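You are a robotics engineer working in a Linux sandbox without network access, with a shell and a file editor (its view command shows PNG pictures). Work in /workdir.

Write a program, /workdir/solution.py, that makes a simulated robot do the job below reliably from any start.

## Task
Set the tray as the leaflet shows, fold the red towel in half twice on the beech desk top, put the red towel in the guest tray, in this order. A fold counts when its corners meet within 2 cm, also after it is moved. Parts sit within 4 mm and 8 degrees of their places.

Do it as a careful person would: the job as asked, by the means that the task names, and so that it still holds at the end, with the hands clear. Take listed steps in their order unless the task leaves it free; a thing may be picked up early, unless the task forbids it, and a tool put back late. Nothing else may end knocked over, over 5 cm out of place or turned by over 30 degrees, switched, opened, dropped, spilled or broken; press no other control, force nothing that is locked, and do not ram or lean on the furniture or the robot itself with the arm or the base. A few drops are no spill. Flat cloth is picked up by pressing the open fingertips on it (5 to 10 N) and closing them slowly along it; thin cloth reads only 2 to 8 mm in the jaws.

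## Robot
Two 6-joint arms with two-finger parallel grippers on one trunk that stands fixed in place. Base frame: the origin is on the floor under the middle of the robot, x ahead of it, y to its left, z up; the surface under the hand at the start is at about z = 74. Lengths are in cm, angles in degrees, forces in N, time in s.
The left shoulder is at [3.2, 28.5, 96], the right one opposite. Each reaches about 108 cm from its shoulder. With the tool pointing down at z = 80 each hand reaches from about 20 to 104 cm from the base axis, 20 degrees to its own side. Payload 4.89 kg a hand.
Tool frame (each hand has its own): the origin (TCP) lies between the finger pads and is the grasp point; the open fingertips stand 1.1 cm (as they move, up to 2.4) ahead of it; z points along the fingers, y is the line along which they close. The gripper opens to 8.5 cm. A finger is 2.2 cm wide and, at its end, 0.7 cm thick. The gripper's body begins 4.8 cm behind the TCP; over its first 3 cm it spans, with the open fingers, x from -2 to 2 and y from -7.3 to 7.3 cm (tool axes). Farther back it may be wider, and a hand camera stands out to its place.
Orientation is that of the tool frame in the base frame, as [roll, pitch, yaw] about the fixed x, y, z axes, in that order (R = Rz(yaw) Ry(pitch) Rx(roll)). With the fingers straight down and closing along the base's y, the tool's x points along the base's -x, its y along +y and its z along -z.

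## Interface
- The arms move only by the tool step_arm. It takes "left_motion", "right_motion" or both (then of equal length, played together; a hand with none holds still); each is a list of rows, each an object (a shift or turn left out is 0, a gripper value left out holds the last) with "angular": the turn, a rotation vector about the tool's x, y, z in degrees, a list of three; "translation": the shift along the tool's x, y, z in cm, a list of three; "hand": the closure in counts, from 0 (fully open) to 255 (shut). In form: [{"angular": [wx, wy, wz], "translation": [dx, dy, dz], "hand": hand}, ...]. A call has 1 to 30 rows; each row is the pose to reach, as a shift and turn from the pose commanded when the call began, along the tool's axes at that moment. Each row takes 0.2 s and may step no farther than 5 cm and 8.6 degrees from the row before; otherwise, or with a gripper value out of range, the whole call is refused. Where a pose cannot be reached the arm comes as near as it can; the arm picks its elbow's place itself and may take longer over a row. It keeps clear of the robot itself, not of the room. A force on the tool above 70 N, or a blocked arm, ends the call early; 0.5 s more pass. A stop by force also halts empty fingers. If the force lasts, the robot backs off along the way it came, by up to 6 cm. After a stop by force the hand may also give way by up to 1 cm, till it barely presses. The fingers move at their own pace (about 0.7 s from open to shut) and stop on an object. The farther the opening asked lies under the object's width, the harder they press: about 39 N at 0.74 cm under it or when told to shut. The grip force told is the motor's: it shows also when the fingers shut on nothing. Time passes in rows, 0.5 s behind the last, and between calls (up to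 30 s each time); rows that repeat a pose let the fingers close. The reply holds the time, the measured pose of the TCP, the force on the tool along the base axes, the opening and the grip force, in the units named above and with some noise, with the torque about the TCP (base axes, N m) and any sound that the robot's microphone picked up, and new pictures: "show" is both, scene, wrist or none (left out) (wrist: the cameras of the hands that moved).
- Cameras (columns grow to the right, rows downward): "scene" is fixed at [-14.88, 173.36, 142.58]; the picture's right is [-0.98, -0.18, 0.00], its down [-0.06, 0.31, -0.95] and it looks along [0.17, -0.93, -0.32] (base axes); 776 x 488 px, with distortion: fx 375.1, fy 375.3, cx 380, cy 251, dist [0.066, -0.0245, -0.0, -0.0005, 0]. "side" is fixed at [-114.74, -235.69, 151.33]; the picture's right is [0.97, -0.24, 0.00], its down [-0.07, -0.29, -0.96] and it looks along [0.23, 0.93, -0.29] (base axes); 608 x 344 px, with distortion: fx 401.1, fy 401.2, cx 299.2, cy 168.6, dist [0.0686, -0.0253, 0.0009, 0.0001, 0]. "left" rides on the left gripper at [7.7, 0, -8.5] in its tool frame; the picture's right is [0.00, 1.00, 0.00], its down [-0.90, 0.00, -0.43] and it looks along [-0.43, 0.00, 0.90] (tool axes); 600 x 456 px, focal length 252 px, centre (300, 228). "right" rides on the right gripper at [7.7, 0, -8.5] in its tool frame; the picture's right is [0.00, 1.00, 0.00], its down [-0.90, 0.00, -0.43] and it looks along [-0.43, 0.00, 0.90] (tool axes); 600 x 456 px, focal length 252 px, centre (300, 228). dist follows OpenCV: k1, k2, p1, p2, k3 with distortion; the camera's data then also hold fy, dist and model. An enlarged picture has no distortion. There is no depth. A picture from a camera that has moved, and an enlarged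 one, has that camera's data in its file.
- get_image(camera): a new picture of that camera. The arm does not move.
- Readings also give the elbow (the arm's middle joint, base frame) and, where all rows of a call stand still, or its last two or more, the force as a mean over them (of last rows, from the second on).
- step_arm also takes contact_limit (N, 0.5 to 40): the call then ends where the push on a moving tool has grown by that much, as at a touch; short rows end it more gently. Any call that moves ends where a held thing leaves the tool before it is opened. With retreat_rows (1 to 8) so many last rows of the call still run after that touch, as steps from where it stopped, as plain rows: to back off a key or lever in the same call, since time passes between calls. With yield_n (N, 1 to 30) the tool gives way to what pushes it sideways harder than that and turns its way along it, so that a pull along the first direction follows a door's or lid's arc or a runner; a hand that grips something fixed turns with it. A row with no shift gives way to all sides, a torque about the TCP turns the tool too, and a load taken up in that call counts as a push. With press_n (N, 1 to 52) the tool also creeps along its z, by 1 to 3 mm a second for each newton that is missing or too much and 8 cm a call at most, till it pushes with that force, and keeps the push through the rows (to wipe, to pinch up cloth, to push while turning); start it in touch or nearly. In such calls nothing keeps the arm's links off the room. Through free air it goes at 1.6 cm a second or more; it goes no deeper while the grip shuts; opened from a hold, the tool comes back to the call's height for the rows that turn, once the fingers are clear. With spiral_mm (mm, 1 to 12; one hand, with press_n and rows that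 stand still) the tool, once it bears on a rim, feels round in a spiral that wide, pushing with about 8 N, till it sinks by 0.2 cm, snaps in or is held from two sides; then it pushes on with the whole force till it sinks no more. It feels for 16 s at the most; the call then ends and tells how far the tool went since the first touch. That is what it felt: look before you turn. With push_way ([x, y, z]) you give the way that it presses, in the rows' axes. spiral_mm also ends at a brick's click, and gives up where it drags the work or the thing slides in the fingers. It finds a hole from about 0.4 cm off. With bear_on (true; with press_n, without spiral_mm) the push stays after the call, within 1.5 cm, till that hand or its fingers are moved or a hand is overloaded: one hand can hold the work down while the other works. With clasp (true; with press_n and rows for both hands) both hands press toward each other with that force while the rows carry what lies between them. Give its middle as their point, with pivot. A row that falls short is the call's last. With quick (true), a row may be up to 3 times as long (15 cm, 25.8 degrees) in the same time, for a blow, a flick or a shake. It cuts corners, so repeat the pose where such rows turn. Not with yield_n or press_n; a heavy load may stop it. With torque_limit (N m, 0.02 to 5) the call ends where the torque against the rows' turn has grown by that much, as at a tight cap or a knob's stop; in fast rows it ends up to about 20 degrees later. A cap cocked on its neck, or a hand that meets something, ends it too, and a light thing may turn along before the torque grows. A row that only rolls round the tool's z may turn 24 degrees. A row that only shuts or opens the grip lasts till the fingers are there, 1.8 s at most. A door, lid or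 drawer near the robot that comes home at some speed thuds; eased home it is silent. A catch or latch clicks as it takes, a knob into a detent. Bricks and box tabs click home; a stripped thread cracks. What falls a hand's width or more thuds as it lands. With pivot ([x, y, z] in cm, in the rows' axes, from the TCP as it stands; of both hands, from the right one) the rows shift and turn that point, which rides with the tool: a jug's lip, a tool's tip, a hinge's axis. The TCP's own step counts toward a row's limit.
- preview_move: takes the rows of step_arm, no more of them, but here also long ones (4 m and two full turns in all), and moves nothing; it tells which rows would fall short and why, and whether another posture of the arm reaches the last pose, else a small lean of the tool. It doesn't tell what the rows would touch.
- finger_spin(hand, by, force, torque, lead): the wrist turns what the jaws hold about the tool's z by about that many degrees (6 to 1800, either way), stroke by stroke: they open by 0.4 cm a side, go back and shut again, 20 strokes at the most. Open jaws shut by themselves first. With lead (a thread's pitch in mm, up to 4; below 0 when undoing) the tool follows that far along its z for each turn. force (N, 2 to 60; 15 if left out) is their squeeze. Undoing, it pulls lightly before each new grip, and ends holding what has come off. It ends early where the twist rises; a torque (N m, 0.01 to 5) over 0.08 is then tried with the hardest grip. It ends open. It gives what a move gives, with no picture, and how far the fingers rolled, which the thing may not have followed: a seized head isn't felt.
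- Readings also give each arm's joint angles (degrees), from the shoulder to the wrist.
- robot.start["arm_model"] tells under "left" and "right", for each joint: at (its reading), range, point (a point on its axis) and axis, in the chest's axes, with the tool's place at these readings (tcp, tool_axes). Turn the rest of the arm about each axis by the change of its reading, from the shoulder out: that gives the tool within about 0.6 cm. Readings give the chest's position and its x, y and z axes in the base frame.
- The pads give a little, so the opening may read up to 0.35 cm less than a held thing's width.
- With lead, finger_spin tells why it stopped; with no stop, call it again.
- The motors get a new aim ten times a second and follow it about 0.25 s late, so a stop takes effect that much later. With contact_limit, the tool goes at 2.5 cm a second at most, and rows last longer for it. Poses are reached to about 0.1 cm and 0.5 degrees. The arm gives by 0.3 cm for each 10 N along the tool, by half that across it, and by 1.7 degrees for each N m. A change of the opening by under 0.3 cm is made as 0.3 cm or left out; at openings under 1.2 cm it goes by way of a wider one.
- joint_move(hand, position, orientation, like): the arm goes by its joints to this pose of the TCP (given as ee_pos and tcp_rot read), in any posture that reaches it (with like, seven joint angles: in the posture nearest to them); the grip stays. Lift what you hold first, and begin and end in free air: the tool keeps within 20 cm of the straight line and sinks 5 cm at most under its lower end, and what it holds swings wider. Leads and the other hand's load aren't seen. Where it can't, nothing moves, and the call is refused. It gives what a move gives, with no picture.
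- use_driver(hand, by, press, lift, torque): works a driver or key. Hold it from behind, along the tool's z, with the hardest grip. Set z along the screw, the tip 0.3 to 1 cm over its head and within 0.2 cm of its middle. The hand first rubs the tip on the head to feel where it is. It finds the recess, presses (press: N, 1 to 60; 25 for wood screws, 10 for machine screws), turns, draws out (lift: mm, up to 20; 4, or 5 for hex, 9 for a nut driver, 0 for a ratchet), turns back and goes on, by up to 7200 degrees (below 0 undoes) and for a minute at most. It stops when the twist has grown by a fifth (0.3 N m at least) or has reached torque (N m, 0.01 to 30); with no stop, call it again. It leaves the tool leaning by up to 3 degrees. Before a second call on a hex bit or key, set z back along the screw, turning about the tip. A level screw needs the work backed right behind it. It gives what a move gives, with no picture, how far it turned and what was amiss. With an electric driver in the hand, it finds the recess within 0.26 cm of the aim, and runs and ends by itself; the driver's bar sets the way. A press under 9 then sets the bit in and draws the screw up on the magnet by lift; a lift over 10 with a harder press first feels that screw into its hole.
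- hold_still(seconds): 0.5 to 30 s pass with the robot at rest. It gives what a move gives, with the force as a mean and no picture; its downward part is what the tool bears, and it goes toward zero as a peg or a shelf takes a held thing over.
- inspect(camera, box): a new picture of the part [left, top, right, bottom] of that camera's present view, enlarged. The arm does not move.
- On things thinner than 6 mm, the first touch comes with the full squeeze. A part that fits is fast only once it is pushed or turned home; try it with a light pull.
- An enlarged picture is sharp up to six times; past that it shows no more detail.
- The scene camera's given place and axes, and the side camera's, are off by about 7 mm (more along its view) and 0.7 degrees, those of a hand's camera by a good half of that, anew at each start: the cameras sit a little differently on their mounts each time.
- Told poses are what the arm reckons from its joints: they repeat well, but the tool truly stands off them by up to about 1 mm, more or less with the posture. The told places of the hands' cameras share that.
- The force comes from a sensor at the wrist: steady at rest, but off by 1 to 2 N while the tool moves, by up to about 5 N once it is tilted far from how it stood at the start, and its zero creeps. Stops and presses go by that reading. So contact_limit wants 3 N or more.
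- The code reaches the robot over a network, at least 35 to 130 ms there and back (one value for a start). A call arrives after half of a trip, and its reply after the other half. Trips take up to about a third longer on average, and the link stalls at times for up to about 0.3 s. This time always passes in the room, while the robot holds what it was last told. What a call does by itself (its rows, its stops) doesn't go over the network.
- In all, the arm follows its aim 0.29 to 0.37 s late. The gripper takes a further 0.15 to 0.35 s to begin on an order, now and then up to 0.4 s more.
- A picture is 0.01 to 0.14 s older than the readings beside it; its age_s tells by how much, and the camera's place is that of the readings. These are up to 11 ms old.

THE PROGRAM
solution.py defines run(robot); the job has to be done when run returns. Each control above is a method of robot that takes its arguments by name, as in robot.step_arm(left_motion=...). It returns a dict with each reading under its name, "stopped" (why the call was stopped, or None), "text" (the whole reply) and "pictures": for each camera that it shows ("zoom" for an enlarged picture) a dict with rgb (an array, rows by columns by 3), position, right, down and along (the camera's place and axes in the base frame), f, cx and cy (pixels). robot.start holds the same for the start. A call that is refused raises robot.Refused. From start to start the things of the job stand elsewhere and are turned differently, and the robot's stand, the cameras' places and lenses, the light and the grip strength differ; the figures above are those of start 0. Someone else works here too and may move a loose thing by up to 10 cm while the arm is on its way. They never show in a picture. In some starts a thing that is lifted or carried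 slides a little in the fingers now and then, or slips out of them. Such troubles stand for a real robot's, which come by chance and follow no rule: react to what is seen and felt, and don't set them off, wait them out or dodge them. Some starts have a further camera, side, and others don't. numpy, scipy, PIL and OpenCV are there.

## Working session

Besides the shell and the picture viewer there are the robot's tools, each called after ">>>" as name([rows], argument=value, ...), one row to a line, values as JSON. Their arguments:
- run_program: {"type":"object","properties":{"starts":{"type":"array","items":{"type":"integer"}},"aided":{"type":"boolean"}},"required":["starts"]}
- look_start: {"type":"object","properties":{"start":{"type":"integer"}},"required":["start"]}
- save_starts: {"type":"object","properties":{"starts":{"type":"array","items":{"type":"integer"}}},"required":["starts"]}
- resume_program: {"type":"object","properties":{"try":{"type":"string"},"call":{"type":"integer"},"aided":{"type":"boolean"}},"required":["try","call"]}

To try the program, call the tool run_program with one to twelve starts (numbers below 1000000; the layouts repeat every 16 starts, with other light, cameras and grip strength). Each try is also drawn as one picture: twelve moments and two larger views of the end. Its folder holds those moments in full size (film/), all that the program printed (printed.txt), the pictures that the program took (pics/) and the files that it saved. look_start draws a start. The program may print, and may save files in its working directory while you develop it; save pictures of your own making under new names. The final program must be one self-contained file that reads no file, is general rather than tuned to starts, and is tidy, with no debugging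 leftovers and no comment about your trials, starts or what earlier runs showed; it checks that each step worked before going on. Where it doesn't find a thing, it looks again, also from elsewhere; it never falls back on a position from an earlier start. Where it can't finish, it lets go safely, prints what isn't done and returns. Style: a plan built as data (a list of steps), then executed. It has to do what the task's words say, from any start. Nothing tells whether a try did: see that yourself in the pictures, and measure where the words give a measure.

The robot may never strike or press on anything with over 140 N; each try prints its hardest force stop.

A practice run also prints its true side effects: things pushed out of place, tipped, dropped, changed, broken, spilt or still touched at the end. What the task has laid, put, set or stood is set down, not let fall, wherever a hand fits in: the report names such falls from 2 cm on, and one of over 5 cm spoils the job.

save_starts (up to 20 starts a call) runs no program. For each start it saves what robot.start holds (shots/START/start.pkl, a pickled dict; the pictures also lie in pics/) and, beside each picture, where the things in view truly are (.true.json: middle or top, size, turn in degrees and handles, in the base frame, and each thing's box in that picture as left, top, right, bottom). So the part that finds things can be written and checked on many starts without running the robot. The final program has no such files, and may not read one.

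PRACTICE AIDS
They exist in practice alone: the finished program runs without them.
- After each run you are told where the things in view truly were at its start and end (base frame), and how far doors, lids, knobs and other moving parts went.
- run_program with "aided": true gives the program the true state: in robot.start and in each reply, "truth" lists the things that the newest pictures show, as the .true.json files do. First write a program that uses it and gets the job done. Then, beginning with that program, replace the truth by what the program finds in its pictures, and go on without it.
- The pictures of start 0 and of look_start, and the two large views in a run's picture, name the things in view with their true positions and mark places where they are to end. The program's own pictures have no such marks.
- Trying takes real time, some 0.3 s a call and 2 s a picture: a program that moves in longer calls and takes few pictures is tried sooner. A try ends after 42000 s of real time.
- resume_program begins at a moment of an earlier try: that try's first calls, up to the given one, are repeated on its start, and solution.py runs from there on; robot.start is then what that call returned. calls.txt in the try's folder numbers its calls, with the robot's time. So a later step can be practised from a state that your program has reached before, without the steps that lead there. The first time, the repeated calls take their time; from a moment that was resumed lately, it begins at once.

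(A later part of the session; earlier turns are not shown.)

View /workdir/view/a.png

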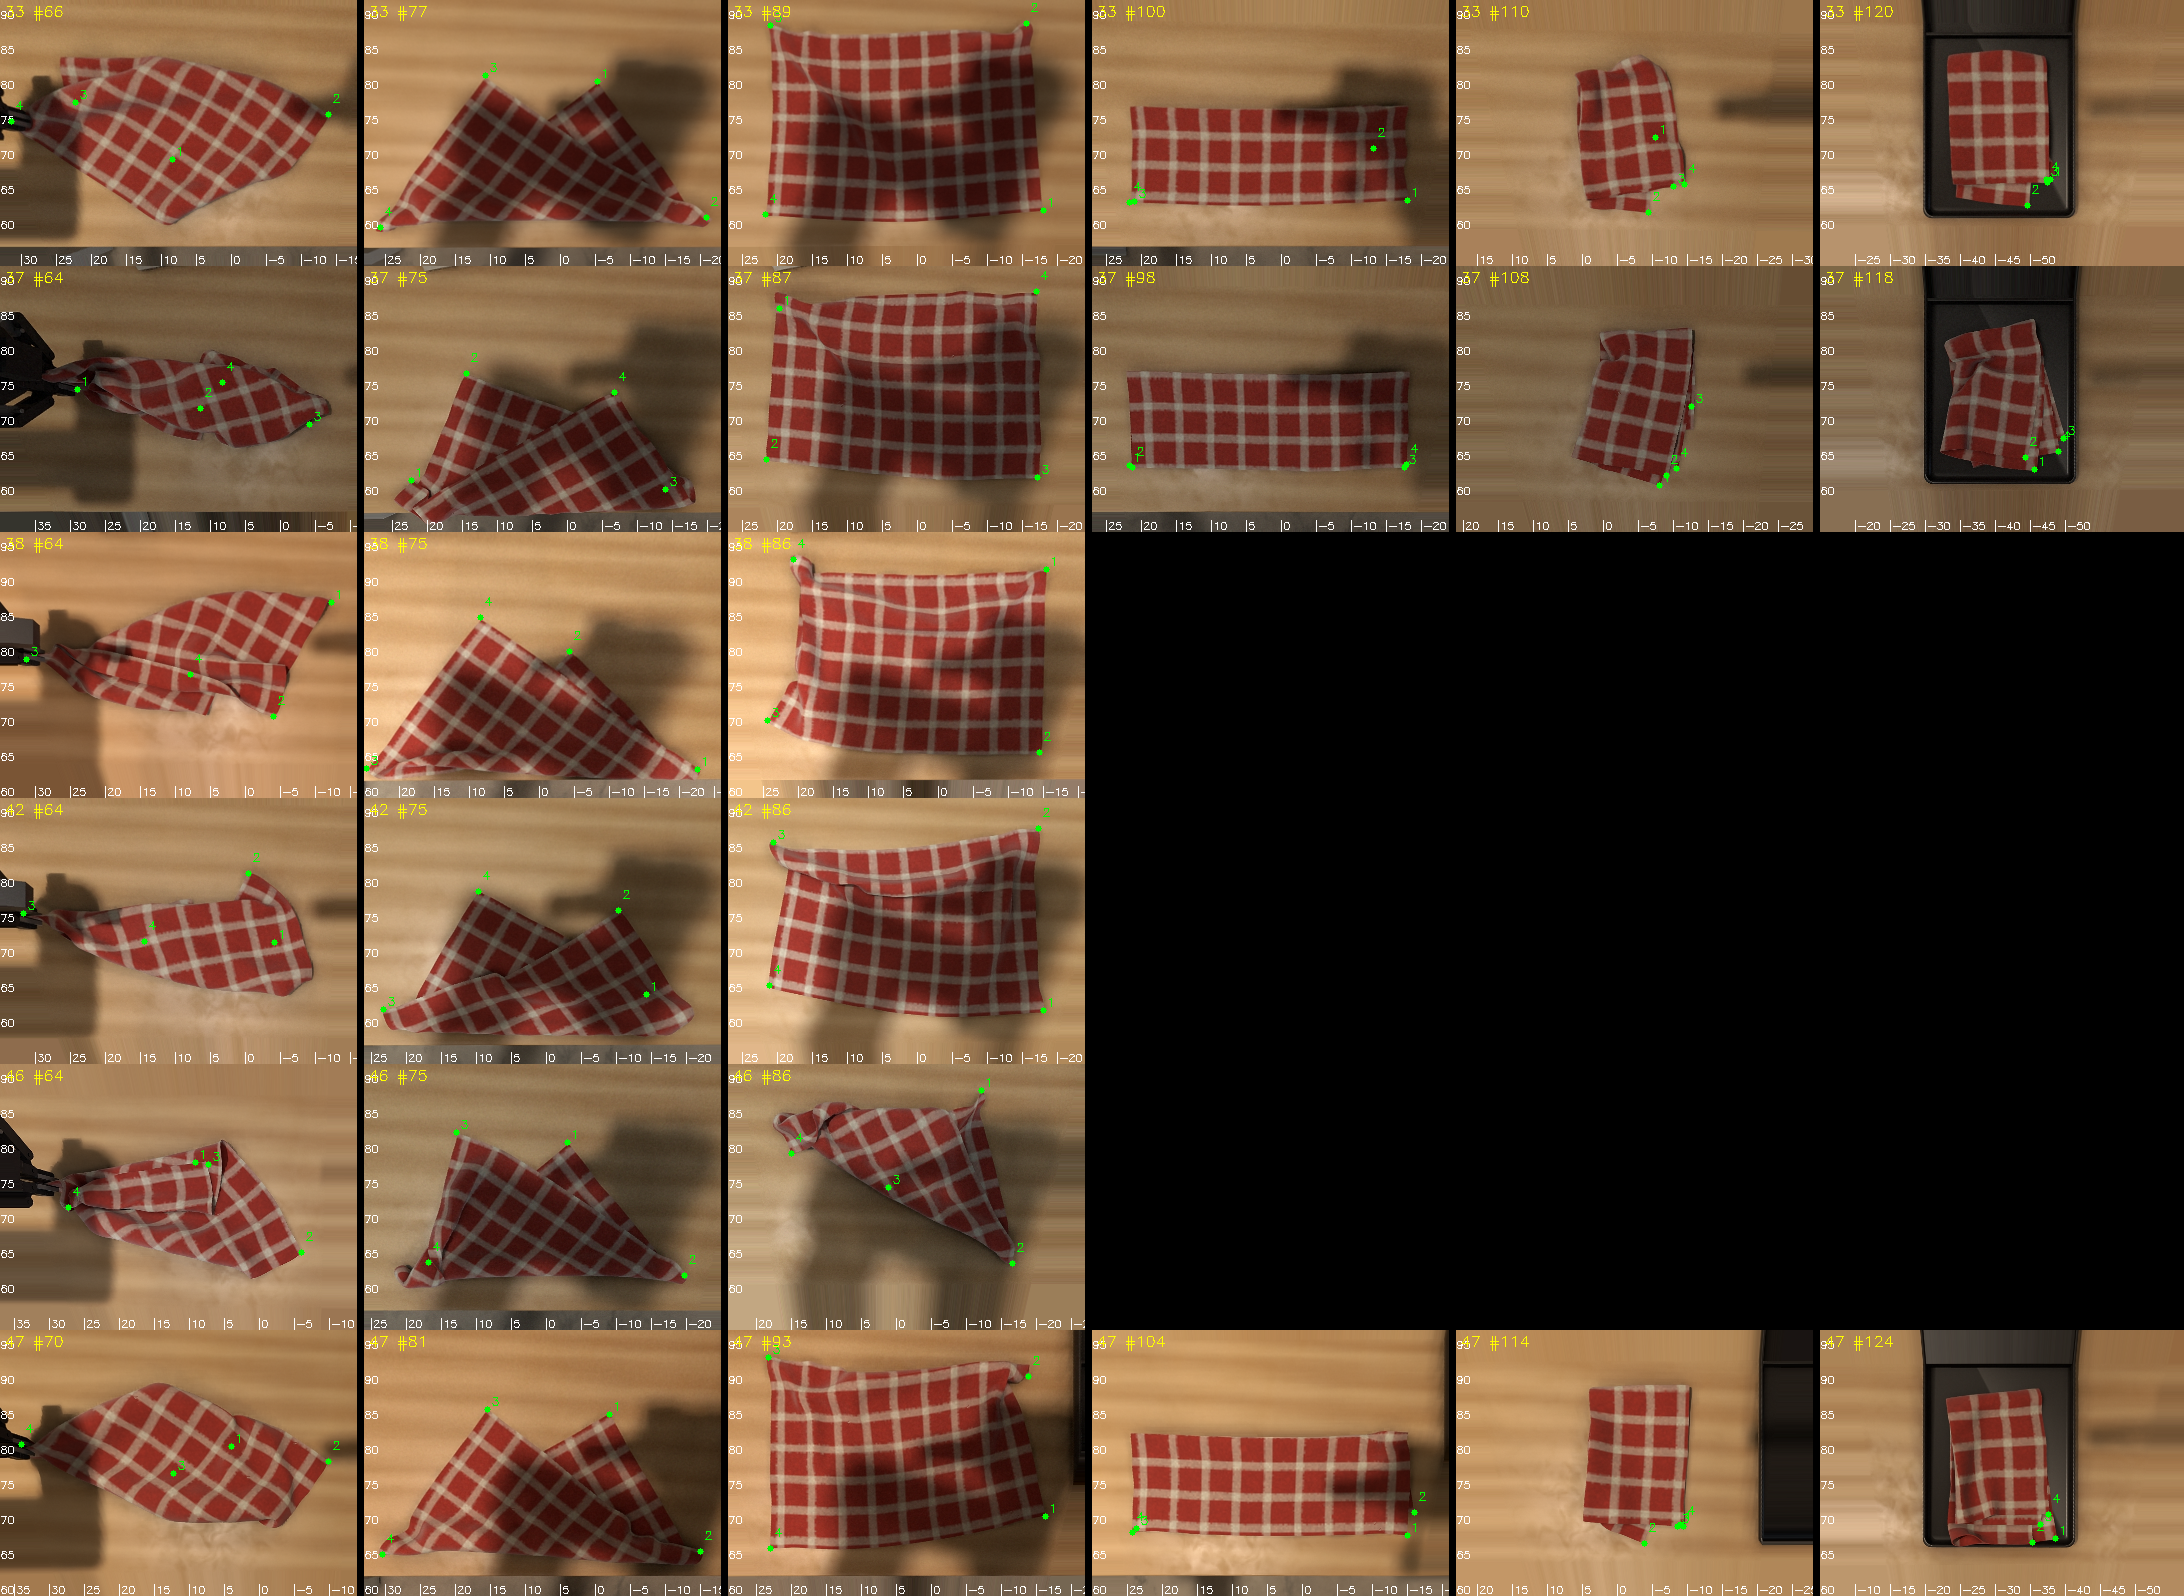

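```bash
cd /workdir && for s in 33 37 47; do echo == $s; grep -m1 front runs/013_start$s/log.txt; sed -n '/STEP fold_length/,$p' runs/013_start$s/log.txt | grep -B1 "      towel" | grep -v "^--" | sed -E 's/ step_arm t=[0-9.]+//; s/ \[-?1[0-9.]+, [-0-9.]+, ([-0-9.]+)\] F\[[^]]*\]/ y\1/g; s/show=wrist//; s/^#([0-9]+) [0-9]+s/#\1/; s/, /,/g' | paste - - | cut -c1-210; done; grep "pair " runs/013_start46/log.txt
```

```text
== 33
front 57.25 WIDE 7.5 LEAN (-20, 0)
#88 | l11 [74.32,2.08,111.99] y179.9 o8.53 | r11 [61.9,-41.97,101.96] y179.9 o8.53 	      towel [[62.0,-18.0,74.1],[88.7,-15.7,75.0],[88.3,20.9,75.2],[61.3,21.7,74.2]] 0.93 75.9
#93 | l3 [74.87,18.85,79.22] y91.7 o0.29 | r3 [75.48,-15.07,79.18] y-88.6 o0.29 	      towel [[65.0,-18.7,74.1],[86.3,-17.8,74.1],[86.2,21.7,74.2],[63.2,21.0,74.1]] 0.83 78.3
#94 | l6 [74.08,18.72,91.19] y90.1 o0.29 | r6 [74.04,-14.69,91.19] y-89.6 o0.29 	      towel [[74.2,-17.9,77.0],[78.0,-14.6,78.0],[74.0,21.1,76.7],[72.9,21.5,76.8]] 0.18 90.3
#95 | l6 [74.1,19.96,91.17] y90.1 o0.29 | r6 [74.05,-15.99,91.15] y-89.6 o0.29 contact_limit=3.0  STOP stopped in row 5 (right hand): the force on the tool changed by as muc	      towel [[73.5,-17.7,76.7],[80.0
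#96 | l20 [75.25,19.64,77.02] y89.6 o0.29 | r20 [75.3,-15.73,77.08] y-90.1 o0.32 	      towel [[63.7,-18.0,74.1],[70.8,-13.1,74.1],[63.2,21.1,74.1],[63.1,21.8,74.3]] 0.46 76.1
#99 | l14 [61.97,41.98,102.0] y180.0 o8.53 | r14 [73.28,1.53,111.92] y179.8 o8.53 	      towel [[63.4,-18.1,74.1],[70.8,-13.2,74.1],[63.2,20.9,74.1],[63.1,21.6,74.4]] 0.5 75.9
#104 | r3 [69.68,1.69,79.27] y179.2 o0.41 	      towel [[62.4,-14.2,74.1],[70.7,-11.8,74.1],[63.2,17.5,74.1],[63.0,18.0,74.4]] 0.42 81.6
#105 | r21 [64.25,-6.15,97.67] y-90.2 o0.41 	      towel [[68.4,-12.4,79.5],[62.8,-8.7,75.2],[63.1,-12.2,78.6],[63.0,-13.6,79.4]] 0.09 98.4
#106 | r20 [80.9,-6.16,77.18] y-90.0 o0.43 	      towel [[71.7,-10.9,74.1],[61.2,-9.0,74.1],[64.8,-12.8,74.1],[65.1,-14.3,74.4]] 0.24 78.9
#109 | l14 [62.01,42.02,102.02] y179.9 o8.53 | r14 [74.26,-14.09,111.83] y179.7 o8.53 	      towel [[72.4,-10.5,74.1],[61.6,-9.5,74.1],[65.3,-13.1,74.1],[65.7,-14.6,74.2]] 0.26 78.4
#114 | r3 [79.76,-5.82,79.45] y-83.9 o0.49 	      towel [[74.9,-8.9,74.1],[64.4,-10.6,74.1],[68.4,-13.9,74.1],[69.0,-15.2,74.5]] 0.22 81.3
#115 | r26 [64.0,-45.19,97.2] y-89.9 o0.49 	      towel [[67.1,-50.9,82.5],[61.0,-48.8,78.1],[61.9,-51.6,81.7],[61.5,-52.1,81.9]] 0.07 99.1
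#116 | r20 [79.93,-45.28,77.74] y-90.4 o0.49 	      towel [[66.5,-52.9,74.6],[62.6,-49.7,74.6],[66.4,-52.4,75.6],[65.9,-52.5,75.8]] 0.23 79.4
#119 | l14 [62.04,42.03,101.98] y179.9 o8.53 | r14 [74.18,-45.26,111.89] y179.9 o8.53 	      towel [[66.4,-52.9,74.6],[62.6,-49.7,74.6],[66.4,-52.4,75.6],[65.9,-52.5,75.8]] 0.26 77.4
== 37
front 57.25 WIDE 7.5 LEAN (0, 0)
#86 | l11 [74.31,1.85,111.87] y-180.0 o8.51 | r11 [62.02,-41.98,101.84] y179.9 o8.51 	      towel [[85.9,19.7,74.1],[64.3,21.5,74.1],[61.8,-17.2,74.3],[88.3,-17.1,74.1]] 0.89 77.2
#91 | l3 [77.72,19.04,79.19] y88.1 o0.24 | r3 [75.5,-15.71,79.17] y-92.0 o0.24 	      towel [[85.7,19.8,74.1],[66.6,21.6,74.1],[64.0,-17.5,74.3],[86.7,-18.2,74.1]] 0.81 78.4
#92 | l6 [75.05,19.2,91.15] y89.8 o0.24 | r6 [75.06,-15.18,91.13] y-90.6 o0.24 	      towel [[76.1,21.1,76.7],[75.8,20.7,76.7],[73.9,-17.6,77.1],[76.6,-17.3,77.2]] 0.15 90.3
#93 | l5 [75.03,20.45,91.09] y89.8 o0.24 | r5 [74.99,-16.52,91.17] y-90.5 o0.24 contact_limit=3.0  STOP stopped in row 5 (left hand): the force on the tool changed by as much	      towel [[75.5,21.2,76.6],[75.4
#94 | l21 [75.26,20.31,77.09] y90.2 o0.24 | r21 [75.24,-16.15,77.02] y-89.6 o0.24 	      towel [[63.6,21.7,74.1],[63.3,21.3,74.1],[63.3,-17.7,74.4],[63.7,-17.9,74.1]] 0.49 76.3
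#97 | l14 [62.0,42.02,101.96] y180.0 o8.47 | r14 [73.38,1.41,111.96] y179.9 o8.47 	      towel [[63.5,21.6,74.1],[63.2,21.2,74.1],[63.2,-17.7,74.4],[63.7,-17.9,74.1]] 0.51 75.4
#102 | r3 [69.78,1.92,79.2] y-179.5 o0.73 	      towel [[64.3,19.3,74.1],[64.0,18.8,74.1],[63.2,-13.8,74.5],[63.6,-14.1,74.1]] 0.42 79.2
#103 | r21 [64.21,-6.02,97.74] y-90.5 o0.68 	      towel [[62.8,-8.7,75.6],[62.0,-8.4,77.6],[65.3,-14.1,80.5],[63.8,-11.9,78.2]] 0.11 97.5
#104 | r20 [80.17,-5.98,77.36] y-90.0 o0.79 	      towel [[60.5,-8.0,74.1],[62.0,-9.1,74.2],[71.7,-12.6,74.1],[62.9,-10.6,74.2]] 0.26 77.0
#107 | l14 [61.98,42.06,101.95] y179.9 o8.47 | r14 [74.18,-13.94,111.81] y179.7 o8.51 	      towel [[60.6,-8.0,74.1],[62.1,-9.1,74.2],[71.9,-12.6,74.1],[63.1,-10.5,74.2]] 0.28 76.7
#112 | r3 [79.82,-6.61,79.29] y-100.1 o0.44 	      towel [[63.1,-7.7,74.1],[65.9,-8.9,74.4],[73.8,-12.7,74.1],[65.3,-10.5,74.2]] 0.22 80.0
#113 | r24 [64.08,-40.47,97.14] y-90.5 o0.44 	      towel [[60.4,-46.0,79.6],[61.6,-45.0,81.9],[63.6,-50.4,83.9],[60.4,-49.0,82.1]] 0.09 97.8
#114 | r19 [78.87,-40.51,77.79] y-90.1 o0.44 	      towel [[62.9,-45.7,75.4],[64.9,-44.4,75.1],[67.4,-49.8,74.7],[65.5,-49.0,74.9]] 0.23 78.5
#117 | l14 [61.98,42.06,101.95] y179.9 o8.47 | r14 [73.93,-40.47,111.86] y179.9 o8.51 	      towel [[62.9,-45.7,75.3],[64.7,-44.4,75.1],[67.4,-49.8,74.8],[65.5,-49.0,74.9]] 0.26 77.9
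== 47
front 62.25 WIDE 8.3 LEAN (0, 0)
#92 | l12 [77.53,5.78,111.88] y-179.9 o8.48 | r12 [61.96,-41.91,102.11] y179.8 o8.51 	      towel [[70.4,-16.3,74.1],[90.3,-13.9,74.1],[93.1,23.2,74.8],[65.8,22.9,74.2]] 0.85 76.9
#97 | l3 [79.31,21.51,79.2] y95.1 o0.23 | r3 [83.71,-11.32,79.25] y-85.6 o0.23 	      towel [[73.0,-16.5,74.1],[89.1,-14.0,74.3],[90.2,24.9,74.3],[67.6,22.6,74.2]] 0.76 78.8
#98 | l7 [79.0,21.4,91.23] y89.7 o0.23 | r7 [79.02,-11.28,91.26] y-90.0 o0.23 	      towel [[79.8,-15.3,77.5],[83.2,-11.1,79.7],[79.3,23.0,76.8],[78.1,23.6,76.8]] 0.15 90.5
#99 | l7 [78.95,23.06,91.21] y89.7 o0.23 | r7 [79.03,-13.03,91.17] y-90.0 o0.23 contact_limit=3.0  STOP stopped in row 6 (right hand): the force on the tool changed by as muc	      towel [[80.2,-14.8,77.3],[80.
#100 | l20 [80.3,22.74,77.1] y90.2 o0.23 | r20 [80.31,-12.6,77.2] y-89.9 o0.23 	      towel [[68.3,-15.3,74.1],[71.4,-16.0,74.1],[68.6,23.7,74.1],[68.1,24.3,74.3]] 0.48 76.8
#103 | l14 [62.01,41.96,102.13] y179.9 o8.51 | r14 [73.28,1.23,112.02] y-179.9 o8.48 	      towel [[67.7,-15.0,74.1],[71.0,-16.0,74.1],[68.6,23.6,74.1],[68.1,24.2,74.3]] 0.51 76.4
#108 | r3 [74.66,4.55,79.36] y179.3 o0.33 	      towel [[67.2,-11.2,74.1],[70.7,-13.1,74.1],[69.4,20.6,74.1],[69.1,21.0,74.4]] 0.43 79.9
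#109 | r21 [69.27,-2.92,97.78] y-89.9 o0.33 	      towel [[68.7,-9.4,78.7],[68.6,-4.7,75.4],[68.9,-7.8,78.1],[68.0,-8.5,78.2]] 0.06 98.2
#110 | r20 [85.3,-3.06,77.6] y-89.9 o0.43 	      towel [[69.1,-9.1,74.1],[66.3,-3.9,74.1],[68.8,-8.8,74.2],[68.8,-9.6,74.6]] 0.23 78.1
#113 | l14 [62.03,41.95,102.04] y179.8 o8.51 | r14 [79.2,-10.94,111.88] y180.0 o8.51 	      towel [[69.2,-9.1,74.1],[66.5,-3.9,74.1],[68.9,-8.7,74.2],[68.9,-9.5,74.6]] 0.26 78.0
#118 | r3 [85.79,-3.33,79.4] y-94.0 o0.43 	      towel [[71.8,-9.8,74.1],[68.8,-4.8,74.1],[71.6,-9.5,74.2],[72.7,-10.2,74.6]] 0.22 80.0
#119 | r21 [69.2,-30.25,97.27] y-90.3 o0.43 	      towel [[66.9,-38.7,79.6],[68.6,-35.8,76.8],[67.8,-37.0,79.9],[66.3,-37.1,81.6]] 0.08 97.9
#120 | r19 [84.16,-30.22,78.0] y-89.8 o0.49 	      towel [[67.2,-38.7,75.0],[66.6,-35.3,75.9],[69.2,-36.5,74.8],[70.9,-37.4,75.1]] 0.25 78.6
#123 | l14 [62.01,41.96,102.05] y179.8 o8.51 | r14 [79.23,-30.19,111.96] y179.9 o8.51 	      towel [[67.2,-38.7,75.0],[66.6,-35.3,75.9],[69.2,-36.5,74.8],[70.7,-37.6,75.2]] 0.28 77.7
      pair [80.25 -3.25] [62.5  21.75] [-1.9 -1.1 -1.9  0.4]
      pair [82.  12.5] [ 61.25 -20.  ] [ 2.9 -1.9  0.4  0. ]
```

```bash
cd /workdir && ls && wc -l src/*.py dev/*.py
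```

```text
build.py
dev
mont.py
pics
runs
shots
solution.py
src
start0
truths.py
view
    25 src/a_head.py
   167 src/b_motion.py
   265 src/c_vision.py
   130 src/d_bench.py
   243 src/e_tray.py
   109 src/f_cloth.py
   248 src/g_towel.py
    59 dev/base.py
    12 dev/common.py
    75 dev/common_old.py
    34 dev/debug.py
    24 dev/e_all.py
    24 dev/e_f1.py
    23 dev/e_f2.py
    15 dev/e_survey.py
    41 dev/e_t1.py
    40 dev/e_t2.py
     2 dev/e_tray.py
  1187 dev/lib.py
    59 dev/mock.py
    12 dev/pics.py
    24 dev/prof.py
    13 dev/sheet.py
    18 dev/t1.py
    13 dev/t10.py
     7 dev/t11.py
     4 dev/t12.py
    10 dev/t13.py
    12 dev/t14.py
     8 dev/t15.py
    11 dev/t16.py
    27 dev/t2.py
    35 dev/t3.py
     9 dev/t4.py
    11 dev/t5.py
    22 dev/t6.py
    25 dev/t7.py
    31 dev/t8.py
     7 dev/t9.py
    36 dev/util.py
    10 dev/zooms.py
  3127 total
```

```bash
cd /workdir && cat src/a_head.py src/b_motion.py src/c_vision.py
```

```text
"""Set the guest tea tray, fold the red towel twice and lay it in the tray.

Lengths are in cm and angles in degrees, in the robot's base frame.  A hand's pose is the
6-vector (x, y, z, yaw, lean x, lean y): at yaw 0 the hand camera looks along +x and the jaws
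close along y; the lean is the way the fingers point off the vertical, its length the angle.
"""
import itertools
from dataclasses import dataclass

import cv2
import numpy as np
from scipy import ndimage, optimize
from scipy.spatial.transform import Rotation

HANDS = ("left", "right")
SIDE = {"left": 1.0, "right": -1.0}
UP = np.array([0.0, 0.0, 1.0])
TOOL_DOWN = np.diag([-1.0, 1.0, -1.0])
DESK_GUESS = 74.0
OPEN = 8.5
YAW_LIMIT = 125.0


class Trouble(Exception):
    """A step did not work out."""


# ---------------------------------------------------------------- geometry

def unit(vector):
    return np.asarray(vector, float) / max(np.linalg.norm(vector), 1e-9)


def heading(angle):
    return np.array([np.cos(np.radians(angle)), np.sin(np.radians(angle))])


def bearing(vector):
    return float(np.degrees(np.arctan2(vector[1], vector[0])))


def wrap(angle, period=360.0):
    return (angle + period / 2) % period - period / 2


def across(vector):
    return np.array([-vector[1], vector[0]])


def gap(a, b):
    return float(np.linalg.norm(np.asarray(a)[:2] - np.asarray(b)[:2]))


def pose_at(xy, z, yaw=0.0, lean=(0.0, 0.0)):
    return np.array([xy[0], xy[1], z, yaw, lean[0], lean[1]], float)


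def shifted(pose, xy=(0.0, 0.0), z=0.0):
    return pose + np.array([xy[0], xy[1], z, 0.0, 0.0, 0.0])


def swing(lean):
    return Rotation.from_rotvec([lean[1], -lean[0], 0.0], degrees=True).as_matrix()


def axes_of(pose):
    return swing(pose[4:]) @ Rotation.from_euler("z", pose[3], degrees=True).as_matrix() @ TOOL_DOWN


def tip_length(opening):
    """How far the fingertips stand ahead of the TCP at this opening."""
    return float(np.interp(opening, [0.0, 2.0, 4.5, 5.8, 7.0, 8.5], [2.45, 2.42, 2.2, 1.98, 1.68, 1.1]))


def tip_pose(xy, z, opening, yaw=0.0, lean=(0.0, 0.0)):
    """The pose that puts the point between the fingertips at this place."""
    pose = pose_at(xy, z, yaw, lean)
    pose[:3] -= tip_length(opening) * axes_of(pose)[:, 2]
    return pose


# ---------------------------------------------------------------- the arms

class Arms:
    """Moves the hands along paths of poses and keeps the newest readings."""

    STILL = {"translation": [0.0, 0.0, 0.0], "angular": [0.0, 0.0, 0.0]}

    def __init__(self, robot):
        self.robot = robot
        self.reply = robot.start
        self.halt = None
        self.aim = dict.fromkeys(HANDS, np.zeros(6))
        self.aim = {hand: self.measured(hand) for hand in HANDS}
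        self.links = {hand: self._links(hand) for hand in HANDS}

    def _links(self, hand):
        model = self.robot.start["arm_model"][hand]
        point, axis = np.array(model["point"]), np.array(model["axis"])
        tcp, along = np.array(model["tcp"]), np.array(model["tool_axes"])[2]
        hinge = unit(axis[1])
        wrist = (tcp - point[5]) @ along
        centre = tcp - wrist * along

        def span(a, b):
            return np.linalg.norm(np.cross(a - b, hinge))

        return {"shoulder": point[0] + self.robot.start["chest position"], "wrist": wrist,
                "aside": (centre - point[0]) @ hinge, "offset": span(centre, point[4]),
                "length": span(point[3], point[1]) + span(point[4], point[3])}

    def spare_reach(self, hand, pose):
        """How much longer the arm could stretch at this pose."""
        link, along = self.links[hand], axes_of(pose)[:, 2]
        centre = pose[:3] - link["wrist"] * along - link["shoulder"]
        turn = bearing(centre) - np.degrees(np.arcsin(link["aside"] / np.linalg.norm(centre[:2])))
        hinge = np.append(across(heading(turn)), 0.0)
        elbow_end = centre - link["offset"] * unit(np.cross(along, hinge))
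        return link["length"] - np.linalg.norm(np.cross(elbow_end, hinge))

    def reaching(self, hand, xy, z, yaw, opening=0.0, lean=(0.0, 0.0)):
        """The pose with the fingertips at this place, leaning outward no more than the reach asks for."""
        outward = unit(np.asarray(xy)[:2] - self.links[hand]["shoulder"][:2])
        for angle in np.arange(0.0, 50.0, 2.0):
            pose = tip_pose(xy, z, opening, yaw, np.asarray(lean) + angle * outward)
            if self.spare_reach(hand, pose) > 2.0:
                break
        return pose

    def measured(self, hand):
        axes = Rotation.from_euler("xyz", self.reply[hand + "_tcp_rot"], degrees=True).as_matrix()
        lean = unit(axes[:2, 2]) * np.degrees(np.arccos(np.clip(-axes[2, 2], -1.0, 1.0)))
        yaw, near = bearing((swing(lean).T @ axes @ TOOL_DOWN)[:, 0]), self.aim[hand][3]
        point = self.reply[hand + "_ee_pos"]
        return pose_at(point, point[2], near + wrap(yaw - near), lean)

    def pose(self, hand):
        """The pose that the hand was last told to hold."""
        return self.aim[hand].copy()

    def force(self, hand):
        return np.array(self.reply[hand + "_force"], float)

    def opening(self, hand):
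        return float(self.reply[hand + "_opening"])

    def _step(self, rows, **options):
        self.reply = self.robot.step_arm(**{hand + "_motion": r for hand, r in rows.items()}, **options)
        errors = {hand: self.measured(hand) - self.aim[hand] for hand in rows}
        short = "press_n" not in options and any(np.linalg.norm(error[:3]) > 1.0 for error in errors.values())
        self.halt = self.reply["stopped"] or ("it fell short" if short else None)
        for hand, error in errors.items():
            self.aim[hand] = self.aim[hand] + (1.0 if self.halt or "press_n" in options else 0.25) * error
        return bool(self.halt)

    @staticmethod
    def _counts(opening):
        return int(np.clip(round(255 * (1 - opening / OPEN)), 0, 255))

    def move(self, paths, step=4.5, opening=None, **options):
        """Play equally long lists of poses together.  Returns True if the move was stopped."""
        paths = {hand: np.vstack([self.pose(hand), path]) for hand, path in paths.items()}
        legs = np.array([np.diff(path, axis=0) for path in paths.values()])
        shift = np.linalg.norm(legs[..., :3], axis=2) / step
        turn = np.hypot(legs[..., 3], np.linalg.norm(legs[..., 4:], axis=2)) / 7.5
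        clock = np.append(0.0, np.cumsum(np.maximum(shift, turn).max(axis=0) + 1e-6))
        ticks = np.linspace(0.0, clock[-1], int(np.ceil(clock[-1])) + 1)[1:]
        if "contact_limit" not in options:
            ticks = np.append(ticks[:-1], clock[-1] - np.array([0.25 * ticks[0], 0.0]))
        for part in np.array_split(ticks, int(np.ceil(len(ticks) / 30))):
            rows = {}
            for hand, path in paths.items():
                poses = np.array([np.interp(part, clock, column) for column in path.T]).T
                rows[hand] = [self._row(self.aim[hand], pose, opening) for pose in poses]
                self.aim[hand] = poses[-1]
            if self._step(rows, **options):
                return True
        return False

    def _row(self, start, pose, opening):
        axes = axes_of(start)
        turn = Rotation.from_matrix(axes.T @ axes_of(pose)).as_rotvec(degrees=True)
        row = {"translation": (axes.T @ (pose - start)[:3]).tolist(), "angular": turn.tolist()}
        return row if opening is None else dict(row, hand=self._counts(opening))

    def grip(self, hands, *openings, **options):
        """Take the jaws through these openings with the hands at rest."""
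        rows = [dict(self.STILL, hand=self._counts(opening)) for opening in openings]
        return self._step({hand: rows for hand in hands}, **options)

    def rest(self, hands, rows=2, **options):
        return self._step({hand: [self.STILL] * rows for hand in hands}, **options)


# ---------------------------------------------------------------- pictures

CELL = 0.25
WORK_X = np.arange(50.0, 112.0, CELL)
WORK_Y = np.arange(-66.0, 66.0, CELL)


def plane(xs, ys, z):
    """A level grid of points: its rows run along x, its columns along y."""
    x, y = np.meshgrid(xs, ys, indexing="ij")
    return np.stack([x, y, np.full_like(x, z)], axis=-1)


def sample(image, pixels):
    pixels = np.asarray(pixels, np.float32)
    return cv2.remap(image, pixels[..., 0], pixels[..., 1], cv2.INTER_LINEAR, borderMode=cv2.BORDER_REPLICATE)


def ramp(value, low, high):
    return np.clip((value - low) / (high - low), 0.0, 1.0)


class Camera:
    """What is known of a hand camera: its error on the mount, and the desk's tint as it sees it."""

    def __init__(self):
        self.mount = np.zeros(6)
        self.tint = None


class View:
    """One picture of a hand camera."""

    def __init__(self, picture, camera, opening):
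        self.camera, self.opening = camera, opening
        self.told_eye = np.array(picture["position"], float)
        told = np.array([picture["right"], picture["down"], picture["along"]], float).T
        self.told_axes = Rotation.from_matrix(told).as_matrix()
        self.focal = float(picture["f"])
        self.centre = np.array([picture["cx"], picture["cy"]], float) - 0.5
        self.tone = np.log(cv2.GaussianBlur(picture["rgb"].astype(np.float32), (0, 0), 0.8) + 6.0)
        self.size = np.array(self.tone.shape[1::-1])

    @property
    def eye(self):
        return self.told_eye + self.told_axes @ self.camera.mount[:3]

    @property
    def axes(self):
        return self.told_axes @ Rotation.from_rotvec(self.camera.mount[3:], degrees=True).as_matrix()

    def project(self, points):
        local = (points - self.eye) @ self.axes
        return self.centre + self.focal * local[..., :2] / np.maximum(local[..., 2:], 0.1)

    def sees(self, points):
        """Whether these points lie in the picture and clear of the hand's own fingers."""
        pixels, slit = self.project(points), self.opening / 2
        aside, down = np.moveaxis((pixels - self.centre) / self.focal, -1, 0)
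        depth = np.minimum((points - self.eye) @ self.axes[:, 2], 15.0)
        between = (np.abs(aside) * depth < slit - 0.15) & (down < 0.62)
        beside = (np.abs(aside) > 0.15 * slit + 0.1) & (down < 0.3)
        inside = np.all((pixels > 1) & (pixels < self.size - 2), axis=-1) & (depth > 1.0)
        return inside & ((down < 0.1) | between | beside)

    def chroma(self):
        return np.stack([self.tone[..., 0] - self.tone[..., 1], self.tone[..., 2] - self.tone[..., 1]], axis=-1)

    def learn_tint(self, desk):
        grid = plane(np.arange(62.0, 92.0), np.arange(-25.0, 45.0), desk)
        self.camera.tint = np.median(sample(self.chroma(), self.project(grid))[self.sees(grid)], axis=0)

    def colour(self, name):
        """How much each pixel looks like a material, from 0 to 1, whatever the shadows."""
        red, blue = np.moveaxis(self.chroma() - self.camera.tint, -1, 0)
        if name == "clay":
            return ramp(red, 0.08, 0.22)
        if name == "grey":
            return ramp(blue - red, 0.15, 0.42)
        if name == "gold":
            return ramp(-blue, -0.2, 0.4)
        if name == "wood":
            return (1 - ramp(np.abs(blue - red), 0.15, 0.25)) * (1 - ramp(red + 0.65 * blue, 0.08, 0.16))
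        pale = ramp(blue + 0.25 * red, 0.06, 0.16)
        return pale if name == "pale" else pale * ramp(red + 0.65 * blue, 0.05, 0.15)


# ---------------------------------------------------------------- round things

@dataclass(frozen=True)
class Round:
    """A turned shape.  Heights count from its foot."""

    name: str
    colour: str
    face: tuple          # inner radius, outer radius and height of its face as seen from above
    edges: tuple         # radius and height of each sharp circle
    height: float
    profile: tuple = ()  # radius and height of the circles that make its silhouette
    width: float = 0.0   # where the jaws take it
    tips: float = 0.0    # height of the fingertips there


CUP = Round("clay cup", "clay", (0.0, 2.9, 7.2), ((2.89, 7.2), (2.5, 7.14)), 7.2,
            ((2.0, 0.0), (2.8, 1.95), (2.89, 7.2)), 5.8, 4.0)
STRAINER = Round("tea strainer", "grey", (0.0, 2.9, 4.9), ((2.93, 4.8), (2.18, 4.7)), 4.9,
                 ((2.0, 0.05), (2.93, 4.8)), 5.8, 4.15)
LID = Round("clay lid", "clay", (0.0, 2.9, 1.1), ((2.89, 1.13), (1.0, 2.84)), 3.0, ((2.87, 0.83), (2.89, 1.13)), 2.0, 1.45)
POT = Round("sugar pot", "grey", (0.0, 2.2, 3.8), ((1.93, 4.25),), 5.6,
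            ((1.63, 0.0), (2.18, 1.35), (2.22, 3.0), (1.93, 4.25), (0.4, 5.57)), 4.4, 1.9)
BIG_RING = Round("large ring", "gold", (2.17, 2.97, 0.75), ((2.97, 0.77), (2.17, 0.5)), 0.8)
SMALL_RING = Round("small ring", "gold", (1.75, 2.48, 0.75), ((2.48, 0.77), (1.75, 0.5)), 0.8)
PARTS = (CUP, STRAINER, LID, POT)
RINGS = (BIG_RING, SMALL_RING)
TRAY_FLOOR = 0.5
LEVEL = np.eye(5)[:2]


def spot(shape, views, foot, near=None, within=3.0, taken=()):
    """Where the shape's face stands out best from its surroundings, and how well (0 to 1)."""
    xs, ys = WORK_X, WORK_Y
    if near is not None:
        xs, ys = (c + np.arange(-within - 4.5, within + 4.6, CELL) for c in near[:2])
    inner, outer, height = shape.face
    radius = np.hypot(*np.mgrid[-17:18, -17:18]) * CELL
    face = (radius >= inner) & (radius <= outer - 0.1)
    around = (radius < inner - 0.3) | (radius > outer + 0.3) & (radius < outer + 1.1)
    grid = plane(xs, ys, foot + height)
    total, weight = np.zeros(grid.shape[:2]), np.zeros(grid.shape[:2])
    for view in views:
        seen = view.sees(grid).astype(np.float32)
        value = sample(view.colour(shape.colour), view.project(grid)) * seen
        kernels = [(k / k.sum()).astype(np.float32) for k in (face, around)]
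        shares = [cv2.filter2D(seen, -1, k, borderType=cv2.BORDER_CONSTANT) for k in kernels]
        means = [cv2.filter2D(value, -1, k) / np.maximum(s, 0.05) for k, s in zip(kernels, shares)]
        trust = ramp(shares[0], 0.5, 0.9) * ramp(shares[1], 0.2, 0.6)
        total += trust * (means[0] - means[1])
        weight += trust
    score = total / np.maximum(weight, max(1.0, 0.6 * len(views)))
    if near is not None:
        score[np.linalg.norm(grid[..., :2] - near[:2], axis=-1) > within] = -1.0
    for other in taken:
        score[np.linalg.norm(grid[..., :2] - other[:2], axis=-1) < 4.4] = -1.0
    best = np.unravel_index(np.argmax(score), score.shape)
    return np.append(grid[best][:2], foot), float(score[best])


def spot_all(shapes, views, foot, taken=()):
    """Find look-alike shapes together, each at a place of its own: {shape: (foot, score)}."""
    def in_order(order):
        found = {}
        for shape in order:
            found[shape] = spot(shape, views, foot, taken=[*taken, *(place for place, _ in found.values())])
        return found

    return max(map(in_order, itertools.permutations(shapes)), key=lambda f: sum(score for _, score in f.values()))


def posed(points, state):
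    """Points of a shape in the base frame.  Its state is its foot and its tilt, five numbers."""
    return state[:3] + points @ swing(state[3:]).T


def circles(radii_and_heights, count):
    angle = np.linspace(0.0, 2 * np.pi, count, endpoint=False)
    radial = np.stack([np.cos(angle), np.sin(angle), 0 * angle], axis=-1)
    return np.vstack([radius * radial + height * UP for radius, height in radii_and_heights])


def outline(shape, view, state):
    """Points of the shape that show as edges, with their pixels and the edges' normals there."""
    points = circles(shape.edges, 48)
    if shape.profile:
        skin = circles(shape.profile, 180)
        outermost = np.argmax(view.project(posed(skin, state)) @ circles([(1.0, 0.0)], 64)[:, :2].T, axis=0)
        points = np.vstack([points, skin[outermost]])
    pixels = view.project(posed(points, state))
    along = view.project(posed(points + 0.02 * np.cross(UP, points), state)) - pixels
    normals = np.stack([along[:, 1], -along[:, 0]], axis=-1)
    return points, pixels, normals / np.linalg.norm(normals, axis=1, keepdims=True)


def snap(shape, view, state, changes):
    """Among these changes of the state, the one that lays the outline best on the picture's edges."""
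    points, _, normals = outline(shape, view, state)
    placed = posed(points, state)
    seen = view.sees(placed)
    if seen.sum() < 8:
        return changes[0] * 0.0
    placed, normals = placed[seen], normals[seen]
    turns = np.radians(changes[:, [4, 3, 3]] * [1.0, -1.0, 0.0])
    pixels = view.project(placed + changes[:, None, :3] + np.cross(turns[:, None], placed - state[:3]))
    contrast = np.linalg.norm(sample(view.tone, pixels + normals) - sample(view.tone, pixels - normals), axis=-1)
    cost = 0.02 * np.linalg.norm(changes[:, :3], axis=1) + 0.002 * np.linalg.norm(changes[:, 3:], axis=1)
    return changes[np.argmax(np.sqrt(np.minimum(contrast, 0.6)).mean(axis=1) - cost)]


def trace(shape, view, state):
    """The picture's edges next to the outline (points on the shape, pixels, normals), and its size."""
    points, pixels, normals = outline(shape, view, state)
    reach = np.clip(0.16 * view.focal / np.linalg.norm(state[:3] + shape.height * UP - view.eye), 1.8, 4.0)
    steps = np.linspace(-reach, reach, 17)
    line = pixels[:, None] + steps[None, :, None] * normals[:, None]
    half = 0.7 * normals[:, None]
    contrast = np.linalg.norm(sample(view.tone, line + half) - sample(view.tone, line - half), axis=-1)
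    peak = contrast.argmax(axis=1)
    keep = view.sees(posed(points, state)) & (peak > 0) & (peak < len(steps) - 1) & (contrast.max(axis=1) > 0.04)
    return (points[keep], line[np.arange(len(peak)), peak][keep], normals[keep]), len(points)


def misfit(view, traced, state):
    points, pixels, normals = traced
    return np.sum((view.project(posed(points, state)) - pixels) * normals, axis=1)


def upright(foot):
    return np.append(foot, [0.0, 0.0])


def measure(shape, view, state, reach=0.8, ways=LEVEL):
    """Fit the shape to one picture: its new state, and the share of its outline that agrees.

    It is sought along the given ways of changing the state, and then fitted along these and level.
    """
    ticks = np.linspace(-reach, reach, 2 * int(round(reach / (0.05 * len(ways)))) + 1)
    start, free = state, np.vstack([LEVEL, ways[np.any(ways[:, 2:], axis=1)]])
    state = state + snap(shape, view, state, np.array(list(itertools.product(ticks, repeat=len(ways)))) @ ways)
    for _ in range(3):
        traced, count = trace(shape, view, state)
        if len(traced[0]) < 12:
            return start, 0.0

        def errors(values):
            changed = state + values @ free
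            return np.append(misfit(view, traced, changed), (changed - start)[2:] * [2.0, 0.2, 0.2])

        state = state + optimize.least_squares(errors, np.zeros(len(free)), loss="cauchy", f_scale=0.5).x @ free
    return state, np.sum(np.abs(misfit(view, traced, state)) < 0.9) / count


def calibrate(views, places):
    """Adjust the cameras' mounts and the places of the shapes till all views agree."""
    cameras = list(dict.fromkeys(view.camera for view in views))
    shapes = list(places)
    for reach in (1.2, 0.3):
        sightings = []
        for view, shape in itertools.product(views, shapes):
            state, share = measure(shape, view, upright(places[shape]), reach)
            if share > 0.4:
                sightings.append((view, shape, trace(shape, view, state)[0]))
        start = np.array([places[shape][:2] for shape in shapes])

        def errors(values):
            mounts, shifts = values[:6 * len(cameras)].reshape(-1, 6), values[6 * len(cameras):].reshape(-1, 2)
            for camera, mount in zip(cameras, mounts):
                camera.mount = mount.copy()
            for shape, xy in zip(shapes, start + shifts):
                places[shape] = np.append(xy, places[shape][2])
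            fits = [misfit(view, traced, upright(places[shape])) for view, shape, traced in sightings]
            return np.concatenate(fits + [(mounts * [3.0, 3.0, 1.2, 3.0, 3.0, 3.0]).ravel(), 0.1 * shifts.ravel()])

        values = np.concatenate([camera.mount for camera in cameras] + [0.0 * start.ravel()])
        errors(optimize.least_squares(errors, values, loss="soft_l1", f_scale=0.7).x)
```

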